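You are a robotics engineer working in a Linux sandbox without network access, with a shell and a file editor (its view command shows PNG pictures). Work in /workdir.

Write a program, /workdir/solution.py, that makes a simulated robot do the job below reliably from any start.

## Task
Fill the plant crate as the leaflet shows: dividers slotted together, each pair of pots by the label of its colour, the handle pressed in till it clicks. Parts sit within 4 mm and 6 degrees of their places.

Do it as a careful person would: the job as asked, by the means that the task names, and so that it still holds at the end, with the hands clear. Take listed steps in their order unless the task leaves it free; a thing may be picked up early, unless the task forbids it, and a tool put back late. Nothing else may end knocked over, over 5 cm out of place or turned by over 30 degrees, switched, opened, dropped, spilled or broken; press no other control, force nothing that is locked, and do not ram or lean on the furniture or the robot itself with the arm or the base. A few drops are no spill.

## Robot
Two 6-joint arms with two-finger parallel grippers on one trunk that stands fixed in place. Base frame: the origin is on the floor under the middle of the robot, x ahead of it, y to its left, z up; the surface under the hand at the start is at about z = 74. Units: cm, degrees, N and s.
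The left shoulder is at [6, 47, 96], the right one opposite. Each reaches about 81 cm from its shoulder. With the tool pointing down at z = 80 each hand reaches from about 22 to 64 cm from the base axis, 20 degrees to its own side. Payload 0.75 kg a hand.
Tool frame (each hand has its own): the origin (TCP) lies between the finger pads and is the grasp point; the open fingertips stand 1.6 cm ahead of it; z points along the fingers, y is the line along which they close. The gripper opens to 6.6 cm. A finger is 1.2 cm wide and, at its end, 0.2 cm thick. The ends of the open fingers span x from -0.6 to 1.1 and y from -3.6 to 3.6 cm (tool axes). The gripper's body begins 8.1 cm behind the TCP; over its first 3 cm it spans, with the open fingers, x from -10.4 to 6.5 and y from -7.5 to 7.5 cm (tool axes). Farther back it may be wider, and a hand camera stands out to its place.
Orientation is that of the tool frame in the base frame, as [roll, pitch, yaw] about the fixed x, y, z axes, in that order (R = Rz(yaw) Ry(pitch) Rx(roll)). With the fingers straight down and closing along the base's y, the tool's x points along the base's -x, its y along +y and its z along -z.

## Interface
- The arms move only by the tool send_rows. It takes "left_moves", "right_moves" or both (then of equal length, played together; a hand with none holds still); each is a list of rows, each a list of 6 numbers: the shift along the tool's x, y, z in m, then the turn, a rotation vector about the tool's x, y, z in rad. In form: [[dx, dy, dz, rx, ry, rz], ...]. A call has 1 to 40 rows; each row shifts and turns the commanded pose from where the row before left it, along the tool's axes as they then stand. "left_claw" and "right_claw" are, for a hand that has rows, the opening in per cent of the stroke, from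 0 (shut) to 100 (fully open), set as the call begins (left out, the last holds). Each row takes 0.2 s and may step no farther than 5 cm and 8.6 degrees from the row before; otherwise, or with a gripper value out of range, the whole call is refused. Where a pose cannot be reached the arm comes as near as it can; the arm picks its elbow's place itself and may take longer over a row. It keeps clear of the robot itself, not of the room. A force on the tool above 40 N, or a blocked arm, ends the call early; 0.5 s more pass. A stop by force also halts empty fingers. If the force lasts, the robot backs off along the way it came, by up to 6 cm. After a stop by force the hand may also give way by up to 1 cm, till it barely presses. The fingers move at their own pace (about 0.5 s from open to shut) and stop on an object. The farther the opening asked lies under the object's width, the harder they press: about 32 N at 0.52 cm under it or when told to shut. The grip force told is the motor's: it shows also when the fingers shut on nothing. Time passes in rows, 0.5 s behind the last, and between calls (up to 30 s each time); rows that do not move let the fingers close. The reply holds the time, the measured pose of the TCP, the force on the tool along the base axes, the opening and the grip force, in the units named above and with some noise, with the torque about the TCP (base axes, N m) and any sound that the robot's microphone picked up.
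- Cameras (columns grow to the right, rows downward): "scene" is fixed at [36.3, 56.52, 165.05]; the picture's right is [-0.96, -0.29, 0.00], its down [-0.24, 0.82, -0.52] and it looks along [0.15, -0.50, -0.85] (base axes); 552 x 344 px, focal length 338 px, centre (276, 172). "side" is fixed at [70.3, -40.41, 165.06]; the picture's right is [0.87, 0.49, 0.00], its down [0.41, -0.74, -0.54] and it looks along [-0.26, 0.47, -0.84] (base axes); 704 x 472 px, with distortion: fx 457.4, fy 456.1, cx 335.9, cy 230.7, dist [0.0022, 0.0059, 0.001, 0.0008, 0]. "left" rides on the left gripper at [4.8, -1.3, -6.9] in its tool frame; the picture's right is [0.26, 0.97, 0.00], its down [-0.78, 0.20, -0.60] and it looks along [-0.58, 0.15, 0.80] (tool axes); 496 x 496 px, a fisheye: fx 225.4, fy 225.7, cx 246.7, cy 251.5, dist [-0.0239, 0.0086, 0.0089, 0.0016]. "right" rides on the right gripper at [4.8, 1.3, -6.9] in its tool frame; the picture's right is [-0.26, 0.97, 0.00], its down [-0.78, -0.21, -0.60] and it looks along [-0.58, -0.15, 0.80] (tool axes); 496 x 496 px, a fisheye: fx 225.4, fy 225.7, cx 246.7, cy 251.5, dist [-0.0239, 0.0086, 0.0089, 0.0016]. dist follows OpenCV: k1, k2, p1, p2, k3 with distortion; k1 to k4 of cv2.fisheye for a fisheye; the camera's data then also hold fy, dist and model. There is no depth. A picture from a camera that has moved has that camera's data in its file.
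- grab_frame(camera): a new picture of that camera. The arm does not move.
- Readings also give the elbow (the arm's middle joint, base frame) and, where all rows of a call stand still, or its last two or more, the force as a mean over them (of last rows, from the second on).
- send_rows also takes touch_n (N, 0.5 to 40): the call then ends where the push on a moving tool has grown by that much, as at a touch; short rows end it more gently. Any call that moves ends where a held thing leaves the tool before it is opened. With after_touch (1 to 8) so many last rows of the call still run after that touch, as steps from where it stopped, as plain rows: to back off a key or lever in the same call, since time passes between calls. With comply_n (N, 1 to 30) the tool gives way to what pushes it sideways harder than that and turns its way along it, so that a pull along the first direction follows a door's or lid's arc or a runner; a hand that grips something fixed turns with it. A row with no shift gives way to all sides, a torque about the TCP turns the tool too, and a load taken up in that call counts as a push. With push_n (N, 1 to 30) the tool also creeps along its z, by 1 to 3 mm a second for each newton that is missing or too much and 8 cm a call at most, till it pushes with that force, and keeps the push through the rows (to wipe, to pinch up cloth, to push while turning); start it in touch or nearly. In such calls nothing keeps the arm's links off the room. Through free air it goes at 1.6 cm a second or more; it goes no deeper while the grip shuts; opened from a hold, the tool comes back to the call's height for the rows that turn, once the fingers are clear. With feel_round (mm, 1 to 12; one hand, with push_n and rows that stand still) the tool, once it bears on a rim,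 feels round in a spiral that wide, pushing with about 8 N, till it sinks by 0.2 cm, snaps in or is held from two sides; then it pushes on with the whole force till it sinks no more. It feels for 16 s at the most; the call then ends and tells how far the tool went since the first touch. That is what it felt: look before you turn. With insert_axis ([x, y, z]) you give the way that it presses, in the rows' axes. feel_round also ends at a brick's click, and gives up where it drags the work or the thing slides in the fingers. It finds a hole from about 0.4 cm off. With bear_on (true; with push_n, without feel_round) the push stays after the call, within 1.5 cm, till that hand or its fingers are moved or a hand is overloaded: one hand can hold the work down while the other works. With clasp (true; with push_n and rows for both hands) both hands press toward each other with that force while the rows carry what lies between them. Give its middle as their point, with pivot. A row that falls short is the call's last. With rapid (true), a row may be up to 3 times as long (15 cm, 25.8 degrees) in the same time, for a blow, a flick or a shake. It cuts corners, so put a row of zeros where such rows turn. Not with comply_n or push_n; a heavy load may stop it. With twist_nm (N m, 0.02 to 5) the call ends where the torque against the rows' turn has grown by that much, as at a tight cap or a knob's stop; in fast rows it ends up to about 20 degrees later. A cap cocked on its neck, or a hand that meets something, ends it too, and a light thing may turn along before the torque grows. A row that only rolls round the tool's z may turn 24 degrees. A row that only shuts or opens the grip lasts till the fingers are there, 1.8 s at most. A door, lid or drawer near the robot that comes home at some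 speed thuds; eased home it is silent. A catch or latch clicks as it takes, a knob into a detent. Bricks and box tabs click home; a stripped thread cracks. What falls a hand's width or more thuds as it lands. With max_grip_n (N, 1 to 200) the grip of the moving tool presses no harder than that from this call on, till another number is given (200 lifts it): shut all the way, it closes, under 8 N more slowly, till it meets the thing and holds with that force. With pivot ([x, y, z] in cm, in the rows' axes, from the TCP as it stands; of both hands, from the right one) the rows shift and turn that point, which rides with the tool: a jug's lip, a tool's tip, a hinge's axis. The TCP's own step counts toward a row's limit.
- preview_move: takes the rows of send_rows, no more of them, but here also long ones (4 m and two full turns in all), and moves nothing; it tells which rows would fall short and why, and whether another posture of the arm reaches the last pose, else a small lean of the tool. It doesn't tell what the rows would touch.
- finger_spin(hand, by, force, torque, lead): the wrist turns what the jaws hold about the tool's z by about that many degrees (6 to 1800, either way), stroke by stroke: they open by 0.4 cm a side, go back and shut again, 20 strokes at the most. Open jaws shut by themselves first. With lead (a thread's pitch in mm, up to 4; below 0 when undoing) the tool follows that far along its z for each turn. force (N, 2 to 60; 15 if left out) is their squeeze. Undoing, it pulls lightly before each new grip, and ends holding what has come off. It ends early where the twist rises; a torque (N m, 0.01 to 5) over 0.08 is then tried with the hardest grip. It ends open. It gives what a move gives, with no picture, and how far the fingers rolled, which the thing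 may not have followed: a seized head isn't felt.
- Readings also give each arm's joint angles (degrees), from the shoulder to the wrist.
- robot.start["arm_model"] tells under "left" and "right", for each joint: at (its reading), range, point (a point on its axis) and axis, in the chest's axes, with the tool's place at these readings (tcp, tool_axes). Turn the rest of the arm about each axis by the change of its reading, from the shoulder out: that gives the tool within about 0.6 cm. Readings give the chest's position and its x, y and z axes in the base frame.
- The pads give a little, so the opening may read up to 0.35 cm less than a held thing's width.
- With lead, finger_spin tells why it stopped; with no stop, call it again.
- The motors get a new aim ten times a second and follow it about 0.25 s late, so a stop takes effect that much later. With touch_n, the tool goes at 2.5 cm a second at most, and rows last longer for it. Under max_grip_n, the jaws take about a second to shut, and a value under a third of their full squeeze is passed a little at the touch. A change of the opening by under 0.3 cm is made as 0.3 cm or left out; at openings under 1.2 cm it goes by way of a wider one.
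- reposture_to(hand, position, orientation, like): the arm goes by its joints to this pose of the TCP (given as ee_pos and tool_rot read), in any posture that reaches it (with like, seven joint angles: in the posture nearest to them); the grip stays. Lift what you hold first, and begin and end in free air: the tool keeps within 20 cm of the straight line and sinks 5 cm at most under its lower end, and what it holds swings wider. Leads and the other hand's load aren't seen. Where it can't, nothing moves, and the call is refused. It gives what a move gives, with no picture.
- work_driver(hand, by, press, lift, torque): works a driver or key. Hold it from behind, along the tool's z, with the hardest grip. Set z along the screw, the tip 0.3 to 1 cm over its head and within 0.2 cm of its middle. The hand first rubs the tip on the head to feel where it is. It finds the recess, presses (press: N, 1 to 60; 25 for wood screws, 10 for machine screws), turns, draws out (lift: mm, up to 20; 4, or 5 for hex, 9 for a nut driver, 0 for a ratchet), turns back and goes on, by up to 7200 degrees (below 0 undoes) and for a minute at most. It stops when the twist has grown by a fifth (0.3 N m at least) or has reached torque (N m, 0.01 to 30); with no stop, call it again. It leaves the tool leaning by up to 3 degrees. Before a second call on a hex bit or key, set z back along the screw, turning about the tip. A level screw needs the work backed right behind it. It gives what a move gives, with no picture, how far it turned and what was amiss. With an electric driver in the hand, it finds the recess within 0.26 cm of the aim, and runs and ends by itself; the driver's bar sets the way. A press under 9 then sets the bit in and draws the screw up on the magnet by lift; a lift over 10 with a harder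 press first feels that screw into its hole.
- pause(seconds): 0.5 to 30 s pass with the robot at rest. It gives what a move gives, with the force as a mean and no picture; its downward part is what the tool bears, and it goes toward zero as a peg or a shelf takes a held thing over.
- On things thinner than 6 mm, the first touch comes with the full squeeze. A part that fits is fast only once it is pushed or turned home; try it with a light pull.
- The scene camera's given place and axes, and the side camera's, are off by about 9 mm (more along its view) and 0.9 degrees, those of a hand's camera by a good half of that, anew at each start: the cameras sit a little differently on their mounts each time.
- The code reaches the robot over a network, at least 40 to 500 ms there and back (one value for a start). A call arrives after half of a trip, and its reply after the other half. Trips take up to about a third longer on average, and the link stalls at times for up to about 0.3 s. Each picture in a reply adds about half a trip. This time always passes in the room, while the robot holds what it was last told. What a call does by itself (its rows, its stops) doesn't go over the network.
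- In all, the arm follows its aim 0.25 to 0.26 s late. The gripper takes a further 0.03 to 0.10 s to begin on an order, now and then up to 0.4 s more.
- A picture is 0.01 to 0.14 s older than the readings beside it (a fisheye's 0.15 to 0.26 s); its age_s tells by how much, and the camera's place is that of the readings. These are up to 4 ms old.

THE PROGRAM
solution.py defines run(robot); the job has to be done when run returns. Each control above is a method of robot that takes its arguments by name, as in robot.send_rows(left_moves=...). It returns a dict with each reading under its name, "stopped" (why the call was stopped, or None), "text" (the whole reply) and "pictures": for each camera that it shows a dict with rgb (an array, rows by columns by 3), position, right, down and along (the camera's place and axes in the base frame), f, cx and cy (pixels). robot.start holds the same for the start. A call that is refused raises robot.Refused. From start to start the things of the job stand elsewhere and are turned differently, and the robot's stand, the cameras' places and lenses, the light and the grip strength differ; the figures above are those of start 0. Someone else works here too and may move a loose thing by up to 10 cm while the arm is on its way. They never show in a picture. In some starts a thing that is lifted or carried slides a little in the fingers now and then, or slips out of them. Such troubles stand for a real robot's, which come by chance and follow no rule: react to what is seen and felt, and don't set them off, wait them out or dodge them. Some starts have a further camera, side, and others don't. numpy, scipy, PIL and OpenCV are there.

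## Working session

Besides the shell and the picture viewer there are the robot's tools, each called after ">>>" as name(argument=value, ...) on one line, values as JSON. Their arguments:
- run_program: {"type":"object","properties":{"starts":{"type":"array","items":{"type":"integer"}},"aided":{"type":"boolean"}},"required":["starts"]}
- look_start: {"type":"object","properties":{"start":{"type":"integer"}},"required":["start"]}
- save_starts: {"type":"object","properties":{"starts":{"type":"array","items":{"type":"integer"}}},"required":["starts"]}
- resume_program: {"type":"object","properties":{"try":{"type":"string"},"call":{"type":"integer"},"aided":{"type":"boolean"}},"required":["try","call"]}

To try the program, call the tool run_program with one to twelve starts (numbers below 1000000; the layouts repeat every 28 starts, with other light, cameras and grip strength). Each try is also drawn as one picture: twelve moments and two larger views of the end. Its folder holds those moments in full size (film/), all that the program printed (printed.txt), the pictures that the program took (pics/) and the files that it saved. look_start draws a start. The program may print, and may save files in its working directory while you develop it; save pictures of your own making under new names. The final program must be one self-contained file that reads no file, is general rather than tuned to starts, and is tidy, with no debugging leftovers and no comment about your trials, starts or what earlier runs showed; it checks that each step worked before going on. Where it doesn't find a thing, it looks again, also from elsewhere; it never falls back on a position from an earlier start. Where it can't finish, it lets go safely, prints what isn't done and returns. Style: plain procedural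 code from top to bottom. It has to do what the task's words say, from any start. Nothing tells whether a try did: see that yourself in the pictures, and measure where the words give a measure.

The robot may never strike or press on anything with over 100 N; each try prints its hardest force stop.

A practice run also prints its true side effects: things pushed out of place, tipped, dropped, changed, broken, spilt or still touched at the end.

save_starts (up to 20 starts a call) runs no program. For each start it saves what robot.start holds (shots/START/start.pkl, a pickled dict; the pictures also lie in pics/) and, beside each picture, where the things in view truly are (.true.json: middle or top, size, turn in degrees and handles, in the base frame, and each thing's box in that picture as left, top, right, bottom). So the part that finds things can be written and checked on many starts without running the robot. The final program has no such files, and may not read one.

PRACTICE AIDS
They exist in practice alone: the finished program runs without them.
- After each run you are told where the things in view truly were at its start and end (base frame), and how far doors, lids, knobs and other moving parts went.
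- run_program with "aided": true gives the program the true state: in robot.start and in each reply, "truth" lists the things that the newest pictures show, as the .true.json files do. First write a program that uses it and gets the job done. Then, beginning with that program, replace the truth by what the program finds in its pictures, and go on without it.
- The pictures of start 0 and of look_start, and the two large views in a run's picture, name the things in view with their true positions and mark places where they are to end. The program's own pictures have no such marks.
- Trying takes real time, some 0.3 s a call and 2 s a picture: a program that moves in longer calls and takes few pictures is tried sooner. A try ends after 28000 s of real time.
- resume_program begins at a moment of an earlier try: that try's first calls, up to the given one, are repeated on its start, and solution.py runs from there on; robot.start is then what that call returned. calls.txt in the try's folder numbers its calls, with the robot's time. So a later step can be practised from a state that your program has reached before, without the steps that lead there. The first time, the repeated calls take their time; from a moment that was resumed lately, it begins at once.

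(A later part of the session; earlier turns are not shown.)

```bash
cd /workdir; cat src/e_arm.py src/f_find.py
```

```text
# ---------------------------------------------------------------- arms
# A hand has three poses: as commanded, as read from its motors, and as it truly is.
# The command lies off the reading by the arm's sag, and on the move also by each joint's friction.
# The truth lies off the reading by a bias (joint offsets and a small rest), learnt from pictures.

JOINTS = [0, 1, 3, 4, 5, 6]
DOWN = np.diag([-1.0, 1.0, -1.0])
STROKE = 6.6
WRIST = 20.0
REACH = 59.2
FOLDED = 25.0
SHOULDER = 1
WRIST_BEND = 4
SPARE_RANGE = (0, 0, 0, 9, 0, 9)
LEVERS = np.array([55.0, 55.0, 30.0, 15.0, 20.0, 7.0])
STIFFNESS = np.array([2e4, 2e4, 2e4, 7e3, 7e3, 2e3])
# For each joint: a fixed part, and a part for each cm of the level distance to the hand's weight.
SAG = np.radians([[0, 0.35, -0.4, 0, 0, 0], [0, -0.0326, 0, -0.055, -0.026, 0]])
FRICTION = np.radians([[0.19, 0.26, 0.47, 0.2, 0.27, 0.2], [0, 0.0188, 0, 0, 0, 0]])


class Trouble(Exception):
    """A step of the job that could not be done."""


def forward(hand, joints):
    """Tool pose at these joint angles (rad), and how each joint moves the tool."""
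    T, axes, points = np.eye(4), [], []
    for axis, point, angle in zip(hand.axes, hand.points, joints - hand.zero):
        axes.append(T[:3, :3] @ axis)
        points.append(carry(T, point))
        R = cv2.Rodrigues(axis * angle)[0]
        T = T @ pose(point - R @ point, R)
    T = T @ hand.tool_at_zero
    return T, np.c_[np.cross(axes, T[:3, 3] - points), axes].T


def joints_for(hand, T, joints):
    scale = np.repeat([1 / WRIST, 1], 3)
    for _ in range(30):
        now, J = forward(hand, joints)
        J = J * scale[:, None]
        step = np.linalg.solve(J.T @ J + 1e-4 * np.eye(6), J.T @ (scale * step_between(now, T)))
        joints = joints + step * min(1, 0.3 / (np.abs(step).max() + 1e-12))
        joints = np.clip(joints, *hand.limits.T)
        if np.abs(step).max() < 1e-5:
            break
    return joints


def stretch(hand, T):
    """Distance from shoulder to wrist for tool poses; a low wrist counts more, as the shoulder's range ends."""
    arm = T[..., :3, 3] - WRIST * T[..., :3, 2] - hand.points[SHOULDER]
    return np.linalg.norm(arm, axis=-1) + 0.25 * np.maximum(0, -arm[..., 2])


def overreach(hand, T):
    """By how much tool poses lie beyond the arm's reach; lying too near the shoulder counts a little."""
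    return np.maximum(stretch(hand, T) - REACH, 0.15 * (FOLDED - stretch(hand, T))).clip(0)


def reachable(hand, T, most=REACH + 0.5, least=FOLDED):
    """T, shifted toward the shoulder or away from it as far as need be."""
    T, inward = T.copy(), unit(hand.points[SHOULDER, :2] - T[:2, 3])
    for _ in range(8):
        T[:2, 3] += inward * (stretch(hand, T) - np.clip(stretch(hand, T), least, most))
    return T


def attainable(hand, T):
    """Whether the joints allow this pose of the tool, with the elbow and the wrist both bent."""
    if overreach(hand, T) > 0.5:
        return False
    joints = joints_for(hand, T, hand.zero)
    return joints[WRIST_BEND] > 0.3 and np.abs(step_between(forward(hand, joints)[0], T)).max() < 0.02


def command_for(hand, aim, joints, strain=0.0):
    """The command that keeps the tool at the aim, against this share (-1 to 1) of each joint's friction."""
    T, J = forward(hand, joints)
    levers = np.cross(J[3:].T, 10 * T[:3, 2])[:, 2] - J[2]
    fixed, loaded = SAG + strain * FRICTION
    return nudge(aim, step_between(T, forward(hand, joints + fixed + loaded * levers + hand.trim)[0]))


def pushing(hand, T, force, point=(0, 0, 0)):
    """Where to send the soft arm so that its tool, held up at T, pushes with this force at this point of its own."""
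    now, J = forward(hand, hand.joints)
    torque = J.T @ np.r_[force, np.cross(T[:3, :3] @ point, force)]
    return nudge(T, step_between(now, forward(hand, hand.joints + torque / STIFFNESS)[0]))


def take_readings(hand, reply):
    hand.read = pose(reply[hand.name + "_ee_pos"], turn(*reply[hand.name + "_tool_rot"]))
    hand.joints = np.radians(reply[hand.name + "_joint angles"])[JOINTS]
    hand.gap = reply[hand.name + "_finger_gap"]


def make_hand(robot, name):
    model = robot.start["arm_model"][name]
    chest = np.array(robot.start["chest position"])
    hand = SimpleNamespace(robot=robot, name=name, holds=None, lost=None, heard="", adrift=0)
    hand.axes = unit(np.array(model["axis"])[JOINTS])
    hand.points = np.array(model["point"])[JOINTS] + chest
    hand.zero = np.radians(model["at"])[JOINTS]
    hand.limits = np.radians(np.array(model["range"])[JOINTS] + np.outer(SPARE_RANGE, (1, -1)))
    hand.tool_at_zero = pose(model["tcp"] + chest, Rotation.from_matrix(np.transpose(model["tool_axes"])).as_matrix())
    take_readings(hand, robot.start)
    hand.trim, hand.bias = np.zeros(6), np.zeros(12)
    hand.aim, hand.command = hand.read, command_for(hand, hand.read, hand.joints)
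    hand.bias_doubt = np.diag(np.r_[np.radians([0.7, 0.7, 1.2, 2, 2.5, 4]), [0.2] * 3, np.radians([0.4] * 3)] ** 2)
    hand.mount = hand.given_mount = inverse(hand.read) @ camera_pose(robot.start["pictures"][name])
    return hand


def bias_map(hand, joints):
    return np.c_[forward(hand, joints)[1], np.eye(6)]


def true_pose(hand):
    return nudge(hand.read, bias_map(hand, hand.joints) @ hand.bias)


def reading_for(hand, T, joints):
    """What the motors read when the tool truly is at T."""
    read = T
    for _ in range(2):
        joints = joints_for(hand, read, joints)
        read = nudge(T, -bias_map(hand, joints) @ hand.bias)
    return read


def learn_bias(hand, seen):
    """Takes in that a picture showed the tool at this pose."""
    H, doubt = bias_map(hand, hand.joints), hand.bias_doubt
    doubt[6:, 6:] += np.diag(np.r_[[0.1] * 3, np.radians([0.25] * 3)] ** 2)
    gain = doubt @ H.T @ np.linalg.inv(H @ doubt @ H.T + np.diag(np.r_[[0.005] * 3, [2e-4] * 3] ** 2))
    hand.bias = hand.bias + gain @ (step_between(hand.read, seen) - H @ hand.bias)
    hand.bias_doubt = doubt - gain @ H @ doubt


def send(hand, commands, gap=None, **options):
    """Leads the command through these poses, a row for each where the step allows it."""
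    rows, at = [], hand.command
    for T in commands:
        step = step_between(at, T)
        count = int(max(1, np.ceil(np.linalg.norm(step[:3]) / 4.8), np.ceil(np.linalg.norm(step[3:]) / 0.14)))
        for _ in range(count):
            rows.append((np.r_[step[:3] @ at[:3, :3] / 100, step[3:] @ at[:3, :3]] / count).tolist())
            at = nudge(at, step / count)
    if gap is not None:
        options[hand.name + "_claw"] = float(np.clip(100 * gap / STROKE, 0, 100))
    for first in range(0, len(rows), 40):
        reply = hand.robot.send_rows(**{hand.name + "_moves": rows[first:first + 40]}, **options)
        take_readings(hand, reply)
        hand.command = at
        hand.heard += str(reply.get("heard", ""))
        reply["short"] = reply["stopped"] or any("out of reach" in key for key in reply)
        if reply["short"]:
            hand.aim, hand.command, hand.adrift = hand.read, command_for(hand, hand.read, hand.joints), 2
            break
    if hand.holds and (hand.gap < 0.5 * hand.held_gap or "left the tool" in str(reply["stopped"])):
        hand.lost, hand.holds = hand.holds, None
        raise Trouble(f"the {hand.lost} slipped out of the fingers")
    return reply


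def paces(length, pace, easing):
    """The shares of a way that its rows end at; when easing, the last ones get shorter."""
    left = [0.0]
    while left[-1] < length or len(left) < 2:
        left.append(left[-1] + (min(pace, 0.3 + left[-1]) if easing else pace))
    return 1 - np.array(left[-2::-1]) / left[-1]


def stroke(hand, stops, pace=2.5, blocked=False, free=False, **options):
    """Moves the tool through true poses, pace cm a row, with each joint's friction added on the way.
    Unless the way may be blocked, what it then falls short by trims the sag; after a stop, or where it is
    too much for sag in free air, it tells that the robot's command isn't the one kept here."""
    aim, strain, commands = hand.aim, np.zeros(6), []
    joints = joints_for(hand, aim, hand.joints)
    for k, (T, speed) in enumerate(zip(stops, np.broadcast_to(pace, len(stops)))):
        start, step = aim, step_between(aim, reading_for(hand, reachable(hand, T, REACH + 0.7, 0), joints))
        length = max(np.linalg.norm(step[:3]), np.degrees(np.linalg.norm(step[3:])) * speed / min(7, 1 + 3 * speed))
        for part in paces(length, speed, k == len(stops) - 1):
            aim = nudge(start, step * part)
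            before, joints = joints, joints_for(hand, aim, joints)
            strain = np.clip(strain + (joints - before) * LEVERS / 0.06, -1, 1)
            commands.append(command_for(hand, aim, joints, strain))
    hand.aim = aim
    reply = send(hand, commands + commands[-1:] * 2 + [command_for(hand, aim, joints)], **options)
    if reply["stopped"] and not blocked:
        raise Trouble(f"the {hand.name} hand has met something on its way")
    if blocked or reply["short"]:
        return
    J, short = forward(hand, joints)[1], step_between(hand.read, aim)
    lag = np.linalg.lstsq(J, short, rcond=1e-3)[0] * (np.abs(strain) == 1)
    trace_free(free, hand.name[0], short * MM)
    if free and (np.linalg.norm(short[:3]) > 1.1 or np.linalg.norm(short[3:]) > 0.025):
        trace("   ADRIFT", hand.name, short * MM)
        hand.command = nudge(hand.command, -short)
    elif hand.adrift:
        hand.command, hand.adrift = nudge(hand.command, -J @ lag), hand.adrift - 1
    else:
        hand.trim = np.clip(hand.trim + 0.35 * np.clip(lag, -0.008, 0.008), -0.012, 0.012)
    hand.aim = hand.read


def miss(hand, T):
    """How far the tool is from T, counting a turn by what it does 10 cm away."""
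    step = step_between(true_pose(hand), T)
    return max(np.linalg.norm(step[:3]), 10 * np.linalg.norm(step[3:]))


def move(hand, stops, within=1.0, pace=2.5, **options):
    """A stroke, and further ones until the tool is that near to the last stop."""
    stroke(hand, stops, pace, **options)
    for _ in range(3):
        if miss(hand, stops[-1]) > within:
            stroke(hand, stops[-1:], np.min(pace))


def set_gap(hand, gap, **options):
    send(hand, [hand.command] * 2, gap, **options)


def facing(yaw, lean=0.0):
    """Fingers down, the camera looking along yaw, the fingertips leaning that way too."""
    return turn(0, -lean, yaw) @ DOWN


# ---------------------------------------------------------------- finding things from afar

CELL = 0.5


def level_grid(half_x, half_y):
    x, y = np.meshgrid(np.arange(-half_x, half_x + 0.1, CELL), np.arange(-half_y, half_y + 0.1, CELL), indexing="ij")
    return np.stack([x, y, 0 * x], -1)


def top_view(picture, camera, points):
    """The picture's colours at a grid of points, and where it shows them."""
    points = carry(inverse(camera), points)
    return colours_at(picture, project(picture, points)), in_view(picture, points)


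def blueness(colour):
    return (colour[..., 2] - colour[..., 0]) / (colour.sum(-1) + 60)


def find_rectangle(views, grid, half_x, half_y, margin, yaws):
    """Pose of the rectangle that stands out most from its margin in these top views (values, where seen)."""
    spots = level_grid(*[np.ceil(np.hypot(half_x, half_y) + margin)] * 2)
    best = (-np.inf, None)
    for yaw in yaws:
        outside = (np.abs(spots @ turn(z=yaw))[..., :2] - (half_x, half_y)).max(-1)
        inner, outer = ((outside > low) & (outside <= low + margin) for low in (-margin, 0))
        score = 0
        for values, seen in views:
            means = []
            for band in (inner, outer):
                total, share = (cv2.filter2D(layer.astype(np.float32), -1, band / band.sum(),
                                             borderType=cv2.BORDER_CONSTANT) for layer in (values * seen, seen))
                means.append(total / (share + 1e-3))
            score = score + (means[0] - means[1]) * share
        at = np.unravel_index(np.argmax(score), score.shape)
        if score[at] > best[0]:
            best = (score[at], pose(grid[at], turn(z=yaw)))
    return best[1]


def guess_board(pictures):
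    grid = level_grid(45, 75) + (48, 0, BOARD_TOP)
    views = []
    for picture in pictures:
        colour, seen = top_view(picture, camera_pose(picture), grid)
        views.append((blueness(colour), seen & (colour.max(-1) > 60)))
    return find_rectangle(views, grid, 16, 43, 4, range(-30, 31, 3))
```

```bash
cd /workdir; cat src/g_look.py src/h_track.py
```

```text
# ---------------------------------------------------------------- keeping track of things
# job.things holds the shapes and job.poses the poses of all that is known; a hand's pose is its camera's.
# job.seats holds the pose in the crate of each part that is already in it.


def shoot(job, hand):
    picture = job.robot.grab_frame(camera=hand.name)["pictures"][hand.name]
    hand.read = camera_pose(picture) @ inverse(hand.given_mount)
    return picture


def place_riders(job):
    """Brings the poses of what rides on a hand or in the crate up to date."""
    for hand in job.hands:
        job.poses[hand.name] = true_pose(hand) @ hand.mount
        job.things[hand.name] = gripper_shape(hand.gap, inverse(hand.mount))
        if hand.holds:
            job.poses[hand.holds] = true_pose(hand) @ hand.grip
    for name, seat in job.seats.items():
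        job.poses[name] = job.poses["crate"] @ seat


def stays(job, name, shift, angle, at=(0, 0, 0)):
    """Belief that a thing is about where it is thought to be."""
    return tie("board", name, inverse(job.poses["board"]) @ job.poses[name], shift, angle, at)


def standing(job, name, shift, angle):
    return stays(job, name, (shift, shift, 0.01), (0.03, 0.03, angle))


def camera_stays(job, hand, shift, angle):
    return stays(job, hand.name, shift, angle, inverse(hand.mount)[:3, 3])


def counts(tally, name):
    return np.sum([(0, 0)] + [count for (_, thing), count in tally.items() if thing == name], axis=0)


def share(tally, name):
    """Which share of a thing's edges in view was met; less where only a few were in view."""
    met, seen = counts(tally, name)
    return met / max(seen, 20)


def calibrate_camera(hand, shots):
    """Finds how the camera sits on the hand from the fingers' edges in these (picture, opening)."""
    things = {k: finger_edges(gap) for k, (_, gap) in enumerate(shots)}
    views = [(picture, "camera", [k]) for k, (picture, _) in enumerate(shots)]
    ties = [tie(0, "camera", hand.given_mount, 0.7, 0.35)]
    best = -1
    for reach in (20, 40, 60, 90):
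        poses = {**dict.fromkeys(things, np.eye(4)), "camera": hand.given_mount}
        for width in (reach, reach // 2, 10):
            search(views, things, poses, ["camera"], ties, width)
        met, seen = np.sum(list(refine(views, things, poses, ["camera"], ties).values()), axis=0)
        if met / seen > best:
            best, hand.mount = met / seen, poses["camera"]
        if best > 0.85:
            break
    return best


def lookout(job, hand, along, yaw=0.0):
    """Tool pose from which a hand's camera overlooks the board's whole depth."""
    return reachable(hand, job.poses["board"] @ pose((-8, along, 21), facing(yaw, 20)), REACH - 1)


def aimed_at(views, names):
    return [(picture, camera, names) for picture, camera, _ in views]


def locate_camera(job, hand, view, shift, angle):
    """Wide search for a camera's pose among known things, from further starting poses while few edges are met."""
    things, poses, camera = job.things, job.poses, hand.name
    belief, first = camera_stays(job, hand, shift, angle), poses[camera]
    random, best = np.random.default_rng(0), (0, first)
    for attempt in range(15):
        poses[camera] = nudge(first, random.normal(size=6) * belief[3] * 0.7 * (attempt > 0))
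        for reach, part in ((60, 0.8), (25, 0.35), (10, 0.12)):
            search([view], things, poses, [camera], [camera_stays(job, hand, part * shift, part * angle)], reach)
        tally = refine([view], things, poses, [camera], [belief], (6, 4, 3, 2))
        met, seen = np.sum([(0, 0), *tally.values()], axis=0)
        best = max(best, (met / max(seen, 100), poses[camera]), key=lambda fit: fit[0])
        if best[0] > 0.62:
            break
    trace("locate", camera, attempt, round(best[0], 2))
    poses[camera] = best[1]
    return best[0]


def settle_base(job):
    """Sets the board, with all that is known on it, where both arms' readings agree best with their pictures."""
    poses = job.poses
    ties = [tie("base", "board", poses["board"], (3, 3, 0.2), (0.2, 0.2, 4))]
    ties += [tie("base", hand.name, hand.read @ hand.mount, 0.4, 2.5, inverse(hand.mount)[:3, 3]) for hand in job.hands]
    poses["base"] = np.eye(4)
    for _ in range(3):
        apply_step(poses, ["base"], np.linalg.solve(*tie_equations(ties, poses, ["base"])))
    back = inverse(poses.pop("base"))
    for name in poses:
        poses[name] = back @ poses[name]
    for hand in job.hands:
        learn_bias(hand, poses[hand.name] @ inverse(hand.mount))


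def find_crate(job, views):
    """Looks for the crate all over the board."""
    board = job.poses["board"]
    grid = level_grid(16, 43) + (0, 0, RIM / 2)
    tops = [top_view(picture, inverse(board) @ job.poses[camera], grid) for picture, camera, _ in views]
    tops = [(-blueness(colour), seen & (colour.max(-1) > 80)) for colour, seen in tops]
    job.poses["crate"] = board @ pose((0, 0, -RIM / 2)) @ find_rectangle(tops, grid, 7.5, 10.8, 2.5, range(-40, 41, 5))
    job.things["crate"] = crate_shape()
    views = aimed_at(views, ["crate"])
    for reach, shift, angle in ((30, 1.5, 5), (10, 0.4, 1.5)):
        search(views, job.things, job.poses, ["crate"], [standing(job, "crate", shift, angle)], reach)
    return share(refine(views, job.things, job.poses, ["crate"], [standing(job, "crate", 1, 3)], (6, 4, 3, 2)), "crate")


def balanced(job, picture, camera, points):
    """Colours at these points, rid of the picture's cast by way of the board's blue, and where they are in view."""
    colour, seen = top_view(picture, job.poses[camera], carry(job.poses["board"], level_grid(16, 43)[::4, ::4]))
    blue = colour[seen & (blueness(colour) >= np.median(blueness(colour)[seen]))]
    colour, seen = top_view(picture, job.poses[camera], points)
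    return colour * BOARD_BLUE / np.median(blue, axis=0), seen


def covered(eye, points, things, poses):
    """Which of these points have one of the things in front of them or right behind."""
    beyond = points + 8 * unit(points - eye)
    return hidden(eye, beyond.reshape(-1, 3), things, poses, -0.5).reshape(points.shape[:-1])


def lying(yaw):
    """Pose of a pot on its side on a level surface, its middle over the origin, its plant toward yaw."""
    return pose((0, 0, 2.03), turn(y=79.5, z=yaw)) @ pose((0, 0, -2.2))


def fit_pot(job, views, start, reach, shift):
    name = "pot"
    things, poses = {**job.things, name: pot_shape()}, {**job.poses, name: start}
    views = aimed_at(views, [name])
    level = pose(rotation=start[:3, :3].T @ poses["board"][:3, :3])
    on_end = abs(start[2, 2]) > 0.9
    for width, spread in ((reach, shift), (6, 0.3)):
        belief = [tie("board", name, inverse(poses["board"]) @ poses[name], (spread, spread, 0.03),
                      (0.1, 0.1, 0.1 if on_end else 12 * spread), pose((0, 0, 2.2)) @ level)]
        search(views, things, poses, [name], belief, width)
    return share(refine(views, things, poses, [name], belief, (3, 2)), name), poses[name]


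def tints(colour):
    """How far a balanced colour is that of a purple, green or yellow plant, or of clay: each from 0 to 1."""
    red, green, blue = np.moveaxis((colour + 5) / (colour + 5).sum(-1, keepdims=True), -1, 0)
    lead = [np.minimum(red, blue - 0.02) - green, green - np.maximum(red, blue) - 0.02,
            np.minimum(green - blue - 0.1, np.minimum(green - red + 0.12, red - green + 0.01)),
            np.minimum(red - green - 0.1, green - blue)]
    return np.clip(np.stack(lead, -1) / 0.03, 0, 1)


def tint_of(job, views, points, blind):
    """Votes for each of the four tints at these points, which the blind things may hide."""
    votes = np.zeros(4)
    for picture, camera, _ in views:
        colour, seen = balanced(job, picture, camera, points)
        seen[seen] = ~hidden(job.poses[camera][:3, 3], points[seen], *blind)
        votes += tints(colour)[seen].sum(0)
    return votes


def pot_tints(job, views, T):
    """For a pot at T: the votes for its plant's colour, and how much of its body looks like clay."""
    plant = np.vstack([level_grid(1.5, 1.5) * 0.8 + (0, 0, z) for z in (5, 5.8)])
    body = np.vstack([level_grid(1, 1) + (0, 0, z) for z in (0.8, 1.6, 2.4)])
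    blind = {**job.things, "pot": shape([], pot_shape()["solids"][:1])}, {**job.poses, "pot": T}
    return (tint_of(job, views, carry(T, plant), blind)[:3],
            tint_of(job, views, carry(T, body), (job.things, job.poses))[3] / body[..., 0].size)


def find_pots(job, views, count, near=(0, 0, 0), within=np.inf):
    """Up to so many pots that aren't known yet: their poses, and the votes for their plants' colours."""
    board = job.poses["board"]
    spots = level_grid(30, 60)[::2, ::2]
    grid = carry(board, spots + (0, 0, 3.3))
    eyes, signs, sights = [job.poses[camera][:3, 3] for _, camera, _ in views], [], []
    for eye, (picture, camera, _) in zip(eyes, views):
        colour, seen = balanced(job, picture, camera, grid)
        sights.append(seen & ~covered(eye, grid, job.things, job.poses))
        signs.append(tints(colour).max(-1) * sights[-1] * (np.linalg.norm((grid - near)[..., :2], axis=-1) < within))
    found = []
    for _ in range(count + 8):
        merit = cv2.GaussianBlur(np.sum(signs, 0) / np.maximum(np.sum(sights, 0), 1), (0, 0), 1.4)
        at = np.unravel_index(np.argmax(merit), merit.shape)
        if len(found) == count or merit[at] < 0.15:
            break
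        place = spots[at]
        floors = [z for z, possible in ((0, (np.abs(place[:2]) < (18, 45)).all()),
                                        (-BOARD_THICKNESS, (np.abs(place[:2]) > (15, 42)).any())) if possible]
        fits = [fit_pot(job, views, board @ pose(place + (0, 0, z)), 24, 1.3) for z in floors]
        if max(met for met, _ in fits) < 0.65:
            fallen = [lying(yaw) for yaw in range(0, 360, 45)] + [pose((0, 0, POT_HEIGHT), turn(x=180))]
            fits += [fit_pot(job, views, board @ pose(place + (0, 0, z)) @ T, 20, 1.0) for z in floors for T in fallen]
        met, T = max(fits, key=lambda fit: fit[0])
        middle, others = carry(T, (0, 0, 2.2)), [other for other, _ in found] + [job.poses[name] for name in job.pots]
        votes, clay = pot_tints(job, views, T)
        trace("  pot?", place[:2], round(merit[at], 2), round(met, 2), carry(inverse(board), middle), round(clay, 2), round(T[2, 2], 2))
        is_pot = met > 0.56 and (votes.max() > 10 if T[2, 2] > 0.9 else clay > max(0.05, 0.85 - met))
        is_pot = is_pot and all(np.linalg.norm(carry(other, (0, 0, 2.2)) - middle) > 3.5 for other in others)
        if is_pot:
            found.append((T, votes))
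        for eye, sign in zip(eyes, signs):
            sign[np.linalg.norm(spots - place, axis=-1) < 2] = 0
            sign[is_pot & covered(eye, grid, {"pot": pot_shape()}, {"pot": T})] = 0
    return found


def note_grip(hand, grip):
    """Keeps a held part's pose in the tool, rid of what the flat pads rule out; only the round handle can roll."""
    rolls = hand.holds == "handle"
    off = step_between(np.eye(4), inverse(hand.grasp) @ inverse(grip)) * (1, 0, 1, rolls, 1, rolls)
    hand.grip = inverse(hand.grasp @ nudge(np.eye(4), off))


def gripped(job, hand, shift, angle):
    """Belief that a held part lies flat between the fingers, where it may have slid and swung."""
    axes, roll = inverse(hand.grip), 0.4
    if hand.holds == "handle":
        across = unit(axes[:3, 1] * (1, 0, 1))
        axes, roll = pose(axes[:3, 3], np.c_[(0, 1, 0), across, np.cross((0, 1, 0), across)]), angle
    return tie(hand.name, hand.holds, inverse(hand.mount) @ hand.grip, (shift, 0.04, shift), (roll, angle, 0.4), axes)


def find_again(job, views, belief):
    """Searches these views for the thing of a belief. Returns the share of its edges that is then met."""
    name = belief[1]
    views, reach = aimed_at(views, [name]), int(np.clip(50 * belief[3][:3].max(), 8, 60))
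    search(views, job.things, job.poses, [name], [belief], reach)
    return share(refine(views, job.things, job.poses, [name], [belief], (4, 2)), name)


def find_held(job, hand):
    """Finds a held part, which may have slid down in the fingers or swung. Returns the belief about it."""
    name, grip, tool = hand.holds, hand.grip, job.poses[hand.name] @ inverse(hand.mount)
    down, best = unit(-tool[2, :3] * (1, 0, 1)), (0, tool @ grip)
    slides = (0.4, 0.8) if len(job.views) > 1 or name in job.pots else ()
    for slide, spreads in [(0, (1,))] + [(slide, (1,)) for slide in slides] + [(0.3, (3, 1)), (0.3, (8, 2.5))]:
        if len(spreads) > 1 and best[0] > 0.5:
            break
        hand.grip = pose(slide * down) @ grip
        job.poses[name] = tool @ hand.grip
        for spread in spreads:
            met = find_again(job, job.views, gripped(job, hand, 0.15 * spread, 1.5 * spread))
        best = max(best, (met - 0.07 * (slide > 0) - 0.01 * spreads[0], job.poses[name]), key=lambda fit: fit[0])
    job.poses[name] = best[1]
    hand.grip = grip
    if best[0] > 0.3:
        trace_slide(hand, inverse(tool) @ best[1])
        note_grip(hand, inverse(tool) @ best[1])
    return gripped(job, hand, 0.2, 2)


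def find_scene(job, hands):
    """Fits the cameras and the crate to the last pictures; a crate that has been moved is looked for afresh.
    Returns the beliefs about them."""
    things, poses, views = job.things, job.poses, job.views
    cameras, expected = [hand.name for hand in hands], dict(poses)
    ties = [camera_stays(job, hand, 0.3, 0.9) for hand in hands] + [standing(job, "crate", 0.4, 1.5)]
    for view, belief in zip(views, ties):
        search([view], things, poses, [view[1]], [belief], 18)
    search(aimed_at(views, ["crate"]), things, poses, ["crate"], ties[-1:], 20)
    met, seen = counts(refine(views, things, poses, cameras + ["crate"], ties, (5, 3)), "crate")
    if seen > 50 and met < 0.4 * seen:
        fitted = dict(poses)
        poses.update(expected)
        refine(aimed_at(views, ["board"]), things, poses, cameras, ties[:-1], (12, 8, 5, 3))
        if find_crate(job, views) < 0.55:
            poses.update(fitted)
        trace("   CRATE?", met, seen, step_between(expected["crate"], poses["crate"]) * DEG)
        ties[-1] = standing(job, "crate", 0.4, 1.5)
    for name, seat in job.seats.items():
        poses[name] = poses["crate"] @ seat
    return ties


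def look(job, hands, loose=()):
    """Takes a picture with each of these hands, and fits to them their poses, the crate, what the hands hold
    and the loose things, each given as a belief. Returns the share of each thing's edges that was met."""
    things, poses = job.things, job.poses
    job.views = views = [(shoot(job, hand), hand.name, ["board", "crate"]) for hand in hands]
    place_riders(job)
    before = {belief[1]: poses[belief[1]] for belief in loose}
    ties = find_scene(job, hands) + list(loose)
    for belief in loose:
        find_again(job, views, belief)
    ties += [find_held(job, hand) for hand in hands if hand.holds]
    free = [belief[1] for belief in ties]
    tally = refine(aimed_at(views, ["board"] + free[len(hands):]), things, poses, free, ties, (4, 3, 2, 2))
    met = {name: share(tally, name) for name in things}
    for hand in hands:
        tool = poses[hand.name] @ inverse(hand.mount)
        if hand.holds and met[hand.holds] > 0.35:
            trace_slide(hand, inverse(tool) @ poses[hand.holds])
            note_grip(hand, inverse(tool) @ poses[hand.holds])
        found, seen = np.sum([tally.get((hand.name, name), (0, 0)) for name in ("board", "crate")], axis=0)
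        if found > max(15, 0.4 * seen):
            learn_bias(hand, tool)
    for name in before:
        if met[name] < 0.35:
            poses[name] = before[name]
        elif name in job.seats:
            job.seats[name] = inverse(poses["crate"]) @ poses[name]
    place_riders(job)
    trace_look(job, tally)
    return met


def rack_parts():
    """The parts in the rack: shape, and pose on the board."""
    parts = {"long divider": (divider_shape(10, (-3.3, 3.3), False), pose((5, RACK_Y, 0.3))),
             "handle": (handle_shape(), pose((13, RACK_Y, 0.45), turn(y=-2)))}
    for name, x in (("first short divider", -3), ("second short divider", 1)):
        parts[name] = (divider_shape(6.7, (0,), True), pose((x, RACK_Y, 0.3)))
    for k in range(3):
        parts[f"label {k + 1}"] = (label_shape(), pose((-11, RACK_Y + 7.5 * (k - 1), 0.3)))
    return parts


def racked(job, name):
    return stays(job, name, (0.05, 0.25, 0.02), (0.3, 1.0, 0.3))


def get_ready(job, hand, along, yaw):
    """Brings a hand over the board and finds how its camera sits on it. Returns a picture."""
    shots = [(job.robot.start["pictures"][hand.name], hand.gap)]
    stroke(hand, [lookout(job, hand, along, yaw)], TRAVEL, gap=2.0)
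    for _ in range(3):
        shots.append((shoot(job, hand), hand.gap))
        set_gap(hand, STROKE)
        shots.append((shoot(job, hand), hand.gap))
        met = calibrate_camera(hand, shots)
        trace(hand.name, "cal", round(met, 2))
        if met > 0.6:
            return shots[-1][0]
        shots = []
        stroke(hand, [raised(true_pose(hand), 3)], gap=4.0)
    raise Trouble(f"the {hand.name} camera doesn't make out its fingers")


def survey(job):
    """Gets to know the arms and cameras, the board with its rack, and the crate."""
    job.things["board"], job.poses["board"] = board_shape(), guess_board(job.robot.start["pictures"].values())
    for name, (form, place) in rack_parts().items():
        job.things[name], job.poses[name] = form, job.poses["board"] @ place
    left, right = job.hands
    pictures = [get_ready(job, left, 18, -10), get_ready(job, right, -12, 15)]
    place_riders(job)
    job.views = [(pictures[0], "left", ["board", "long divider"]), (pictures[1], "right", ["board", "crate"])]
    locate_camera(job, left, job.views[0], 2, 3.5)
    trace("crate", round(find_crate(job, job.views[:1]), 2))
    locate_camera(job, right, job.views[1], 2.5, 4)
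    settle_base(job)


def forget(job, name):
    for record in (job.things, job.poses, job.seats, job.pots):
        record.pop(name, None)


def add_pot(job, T, votes):
    name = next(f"pot {k}" for k in range(1, 7) if f"pot {k}" not in job.pots)
    job.things[name], job.poses[name], job.pots[name] = pot_shape(), T, votes
    trace(name, carry(inverse(job.poses["board"]), T[:3, 3]), round(T[2, 2], 2), votes.round())
    return name


def note_pots(job):
    """Adds the pots that the last pictures show and that aren't known yet, beside the crate or in its cells."""
    for T, votes in find_pots(job, job.views, 6 - len(job.pots)):
        add_pot(job, T, votes)
    for place in [job.poses["crate"] @ cell for _, cell in CELLS if "long divider" in job.seats]:
        if len(job.pots) < 6 and all(apart(place, job.poses[name]) > 3.5 for name in job.pots):
            met, T = fit_pot(job, job.views, place, 20, 0.7)
            votes = pot_tints(job, job.views, T)[0]
            trace("  in cell?", round(met, 2), votes.round())
            if met > 0.6 and votes.max() > 20:
                job.seats[add_pot(job, T, votes)] = inverse(job.poses["crate"]) @ T


def notice_moves(job, near, within):
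    """A pot that the last pictures show near this place, where none is known, is one that has been moved there."""
    loose = [name for name in job.pots if name not in job.seats and all(hand.holds != name for hand in job.hands)]
    for T, votes in find_pots(job, job.views, min(1, len(loose)), near, within):
        name = min(loose, key=lambda name: apart(T, job.poses[name]) - 30 * unit(votes) @ unit(job.pots[name]))
        job.poses[name] = T
        raise Trouble("a pot has been moved")


def gather_pots(job):
    """Looks over the board from one place after another till all six pots are known."""
    left, right = job.hands
    note_pots(job)
    for hand, along, yaw in ((right, -30, 0), (right, -36, -35), (right, -20, 45), (left, 16, -45), (right, -12, -20),
                             (left, 30, 0), (right, -40, 30)):
        if len(job.pots) == 6:
            break
        make_way(job, hand)
        travel(job, hand, [lookout(job, hand, along, yaw)], gap=STROKE)
        look(job, [hand])
        note_pots(job)
    if len(job.pots) < 6:
        raise Trouble("not all six pots are to be seen")
```

```bash
cd /workdir; cat src/i_handle.py src/k_run.py
```

```text
# ---------------------------------------------------------------- handling
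# A grasp is the tool's pose in a part's axes.

TRAVEL = 4.0
CRUISE = 11.5
SOFT_GRIP = 10
HARD_GRIP = 200
LEANS = np.arange(-20, 46)


def fingertips_at(place, rotation):
    return pose(place, rotation) @ pose((-0.28, 0, -TIP))


def aloft(job, hand, T, height):
    """T, raised till the gripper and what it holds are that high over the board."""
    points = gripper_points(hand.gap)
    if hand.holds:
        points = np.vstack([points, carry(hand.grip, job.things[hand.holds]["corners"])])
    return reachable(hand, raised(T, max(0, job.poses["board"][2, 3] + height - carry(T, points)[:, 2].min())))


def travel(job, hand, stops, height=CRUISE, **options):
    """Up, across and down to these stops. A wide turn of the wrist goes the way that its joints allow."""
    swing = joints_for(hand, aloft(job, hand, stops[0], height), hand.zero) - hand.joints
    parts = np.linspace(0, 1, 2 + int(np.abs(swing[[3, 5]]).max() / 1.2))[1:-1]
    between = [forward(hand, hand.joints + part * swing)[0] for part in parts]
    way = [aloft(job, hand, T, height) for T in (true_pose(hand), *between, stops[0])]
    stroke(hand, way + stops, [2.5] + [TRAVEL] * (len(way) - 1) + [2.0] * len(stops), free=True, **options)


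def make_way(job, hand, crate=None):
    """Takes the other hand to where it is out of this one's way and has the crate in view."""
    left, right = job.hands
    if hand is right:
        other, T = left, lookout(job, left, 24, -45)
    else:
        crate = job.poses["crate"] if crate is None else crate
        other, T = right, reachable(right, crate @ pose((-9, -19, 14), facing(50, 25)), REACH)
    if miss(other, T) > 3:
        travel(job, other, [T], gap=STROKE)


@lru_cache
def leaning(grasp_at):
    return np.array([grasp_at(lean) for lean in LEANS])


def best_lean(hand, grasp_at, places, wish=0):
    """The lean nearest to the wish at which a kind of grasp is within reach at all of the part's places."""
    beyond = np.max([overreach(hand, T @ leaning(grasp_at)) for T in places], axis=0)
    return LEANS[np.argmin(100 * beyond + np.abs(LEANS - wish))]


def clearance(job, points, but):
    """About how far these points stay from the board and from all known things but those named."""
    least = points[:, 2].min() - job.poses["board"][2, 3] + BOARD_THICKNESS / 2
    for name in set(job.things) - {"left", "right", *but}:
        local = carry(inverse(job.poses[name]), points)
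        least = min([least] + [(local @ planes[:, :3].T + planes[:, 3]).max(1).min()
                               for planes, _ in job.things[name]["solids"]])
    return least


def holding_at(job, hand, place, offset=(0, 0, 0), force=(0, 0, 0), tilt=None, pivot=np.zeros(3)):
    """Where to send the tool to hold its part so far off a place in the crate, tilted about a point of the part
    and pushing with a force there; all in that place's axes."""
    place = job.poses["crate"] @ place
    T = place @ pose(pivot + offset, tilt) @ pose(-pivot) @ inverse(hand.grip)
    return pushing(hand, T, place[:3, :3] @ force, carry(hand.grip, pivot))


def feet_of(job, hand, place, feet):
    """How far the held part's feet are from where they would be at a place in the crate, in that place's axes."""
    return carry(inverse(job.poses["crate"] @ place) @ true_pose(hand) @ hand.grip, feet) - feet


def take(job, hand, name, grasp, belief, gap, width, force, height=CRUISE, tip=np.eye(4)):
    """Finds a part near its known place and shuts the fingers on it."""
    make_way(job, hand)
    travel(job, hand, [backed(job.poses[name] @ tip @ grasp, 4.5)], height, gap=gap)
    job.seats.pop(name, None)
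    for _ in range(2):
        if look(job, [hand], [belief(job, name)])[name] < 0.4:
            hand.lost = name
            raise Trouble(f"the {name} is not where it was")
        notice_moves(job, job.poses[name][:3, 3], 8)
        T = job.poses[name] @ tip @ grasp
        if np.linalg.norm(carry(inverse(T), true_pose(hand)[:3, 3])[:2]) < 1.2:
            break
        move(hand, [backed(T, 4.5)], 0.5, 1.5)
    move(hand, [backed(T, 2.5), T], 0.3, 1.0)
    trace("   grasp miss", step_between(T, true_pose(hand)) * MM)
    if miss(hand, T) < 0.8:
        set_gap(hand, 0, max_grip_n=force)
        trace("   gap", hand.gap)
    if abs(hand.gap - width) > 0.13 + 0.05 * width:
        let_go(job, hand, gap)
        raise Trouble(f"the fingers missed the {name}")
    hand.holds, hand.held_gap, hand.grasp = name, hand.gap, grasp
    note_grip(hand, inverse(true_pose(hand)) @ job.poses[name])
    look(job, [hand])


def pull_up(hand, height):
    """Draws the held part straight up out of its slots in short strokes, and rocks it where it binds."""
    hand.aim, start, risen, stuck = hand.read, true_pose(hand) @ hand.grip, 0.0, 0
    while risen < height - 0.6:
        aim = min(height, risen + 1.7)
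        stroke(hand, [raised(start, aim) @ inverse(hand.grip)], 0.7, True)
        if (true_pose(hand) @ hand.grip)[2, 3] < start[2, 3] + aim - 0.8 + 0.2 * (aim < risen + 1):
            stuck += 1
            here, hand.aim = true_pose(hand) @ hand.grip, hand.read
            trace("   BINDS", step_between(start, here) * MM)
            if stuck > 4:
                stroke(hand, [true_pose(hand)], 0.7, True)
                raise Trouble(f"the {hand.holds} is stuck")
            here = raised(start, here[2, 3] - start[2, 3])
            rocked = [here @ pose(rotation=turn(x * stuck, y * stuck)) for x, y in ((1, 0), (0, 2), (-1, 0), (0, -2), (0, 0))]
            stroke(hand, [pushing(hand, T @ inverse(hand.grip), (0, 0, 1 + stuck), hand.grip[:3, 3]) for T in rocked], 0.4, True)
        risen = (true_pose(hand) @ hand.grip)[2, 3] - start[2, 3]


def let_go(job, hand, gap):
    """Opens the fingers and draws them back."""
    place_riders(job)
    hand.holds, hand.aim = None, hand.read
    set_gap(hand, gap)
    T = true_pose(hand)
    stroke(hand, [backed(T, 1.5), backed(T, 4.5)], [0.8, 2.0])


def seated(job, name, shift, angle):
    return tie("crate", name, job.seats[name], shift, angle)


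def leave_in(job, hand, gap, eyes, shift, angle):
    """Lets go of a part in the crate and finds how it stands there."""
    name = hand.holds
    job.seats[name] = inverse(job.poses["crate"]) @ true_pose(hand) @ hand.grip
    if name in job.pots:
        job.seats[name] = pose((*job.seats[name][:2, 3], FLOOR), turn(z=heading(job.seats[name])))
    let_go(job, hand, gap)
    if look(job, eyes, [seated(job, name, shift, angle)])[name] < 0.35:
        hand.lost = name
        raise Trouble(f"the {name} is not to be seen in the crate")


def off_seat(job, name, seat, points):
    """How far these points of a part in the crate are from their places, in the axes of its seat."""
    return carry(inverse(seat) @ job.seats[name], points) - points


def free_spots(job, hand, near, but, room):
    """Places on the board, clear of the rack, with so much room and within the hand's reach; the nearest first."""
    spots = carry(job.poses["board"], level_grid(12, 25.5)[::3, ::3].reshape(-1, 3) - (0, 13, 0))
    far = np.linalg.norm(spots - hand.points[SHOULDER], axis=1)
    spots = sorted(spots[(far > 42) & (far < 68)], key=lambda spot: np.linalg.norm(spot - near))
    return [spot for spot in spots if from_crate(job.poses["crate"], spot) > room
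            and all(np.linalg.norm(spot - job.poses[name][:3, 3]) > room + 3.5 for name in set(job.pots) - set(but))]


def set_down(job, hand, place, gap):
    """Sets the held pot down on the board, after a look from over and beyond the place that it is still free."""
    T = place @ inverse(hand.grip)
    beyond = pose((*5 * unit((T - T @ hand.mount)[:2, 3]), 0)) @ T
    travel(job, hand, [aloft(job, hand, beyond, 7.2)], 7.2)
    look(job, [hand])
    notice_moves(job, place[:3, 3], 8)
    travel(job, hand, [raised(place, 1.5) @ inverse(hand.grip)], 7.0)
    look(job, [hand])
    stroke(hand, [raised(place, -0.25) @ inverse(hand.grip)], 0.5, True)
    name = hand.holds
    let_go(job, hand, gap)
    job.poses[name] = place


# ---------------------------------------------------------------- the job


def take_stock(job):
    survey(job)
    look(job, job.hands, [racked(job, name) for name in rack_parts()])
    job.labels = label_colours(job)


def put_aside(job, hand):
    """Sets the held pot down on the nearest free spot."""
    name = hand.holds
    set_down(job, hand, standing_place(job, hand, name, true_pose(hand)[:3, 3]), STROKE)
    hand.lost = name


def seek_part(job, hand, name):
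    """Looks for a divider, a label or the handle from farther off, and from several sides."""
    for yaw in (0, -40, -80):
        over = pose(job.poses[name][:3, 3], turn(z=yaw)) @ pose((-8, 0, 19), facing(0, 20))
        travel(job, hand, [reachable(hand, over, REACH)], gap=STROKE)
        if look(job, [hand], [stays(job, name, (0.6, 0.6, 0.2), 3)])[name] > 0.5:
            return
    raise Trouble(f"the {name} is not to be found")


def recover(job):
    """After a step has failed: frees a hand of its pot, and finds again what a hand has lost."""
    for hand in job.hands:
        if hand.holds in job.pots:
            put_aside(job, hand)
        name, hand.lost = hand.lost, None
        if name:
            (seek_pot if name in job.pots else seek_part)(job, hand, name)


def persist(job, step, *details):
    """Does a step, and does it again where it fails."""
    for tries_left in range(6, -1, -1):
        try:
            recover(job)
            return step(job, *details)
        except (Trouble, job.robot.Refused) as trouble:
            trace("TROUBLE", job.robot.n, trouble)
            checkpoint(job)
            if not tries_left:
                raise


def withdraw(job, hand):
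    """Lowers what a hand still holds onto the crate or the board, lets go, and lifts the hand clear."""
    if hand.holds:
        corners = carry(true_pose(hand) @ hand.grip, job.things[hand.holds]["corners"])
        floor = job.poses["board"][2, 3] + RIM * (from_crate(job.poses["crate"], corners).min() == 0)
        hand.holds = None
        stroke(hand, [raised(true_pose(hand), min(0, floor - corners[:, 2].min()))], 0.5, True, touch_n=10)
        let_go(job, hand, STROKE)
    stroke(hand, [aloft(job, hand, raised(true_pose(hand), 3), 16)], blocked=True)


def run(robot):
    job = new_job(robot)
    do_steps(job, 0)


def do_steps(job, first, last=99):
    steps = [("finding the kit", take_stock), ("finding the pots", gather_pots),
             ("bringing the crate within reach", shift_crate),
             ("first short divider", fit_divider, "first short divider", short_seat(-3.3), short_grasp, 6.7, 0.2),
             ("second short divider", fit_divider, "second short divider", short_seat(3.3), short_grasp, 6.7, 0.2),
             ("long divider", fit_divider, "long divider", pose((0, 0, FLOOR)), long_grasp, 10, -0.2, -5)]
    steps += [(f"{colour} pot", plant_pot, index) for index, (colour, _) in enumerate(CELLS)]
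    steps += [("centring the pots", check_pots)]
    steps += [(f"{colour} label", fit_label, colour) for colour in reversed(ROWS)]
    steps += [("handle", fit_handle), ("pressing the handle home", press_handle)]
    for done, (what, *step) in enumerate(steps):
        if not first <= done < last:
            continue
        try:
            persist(job, *step)
            trace("STEP", done, what, end=" ")
            checkpoint(job)
        except (Trouble, job.robot.Refused) as trouble:
            report(f"Stopped, as {trouble}. Not done: {', '.join(step[0] for step in steps[done:])}.")
            break
    for hand in job.hands:
        withdraw(job, hand)
```

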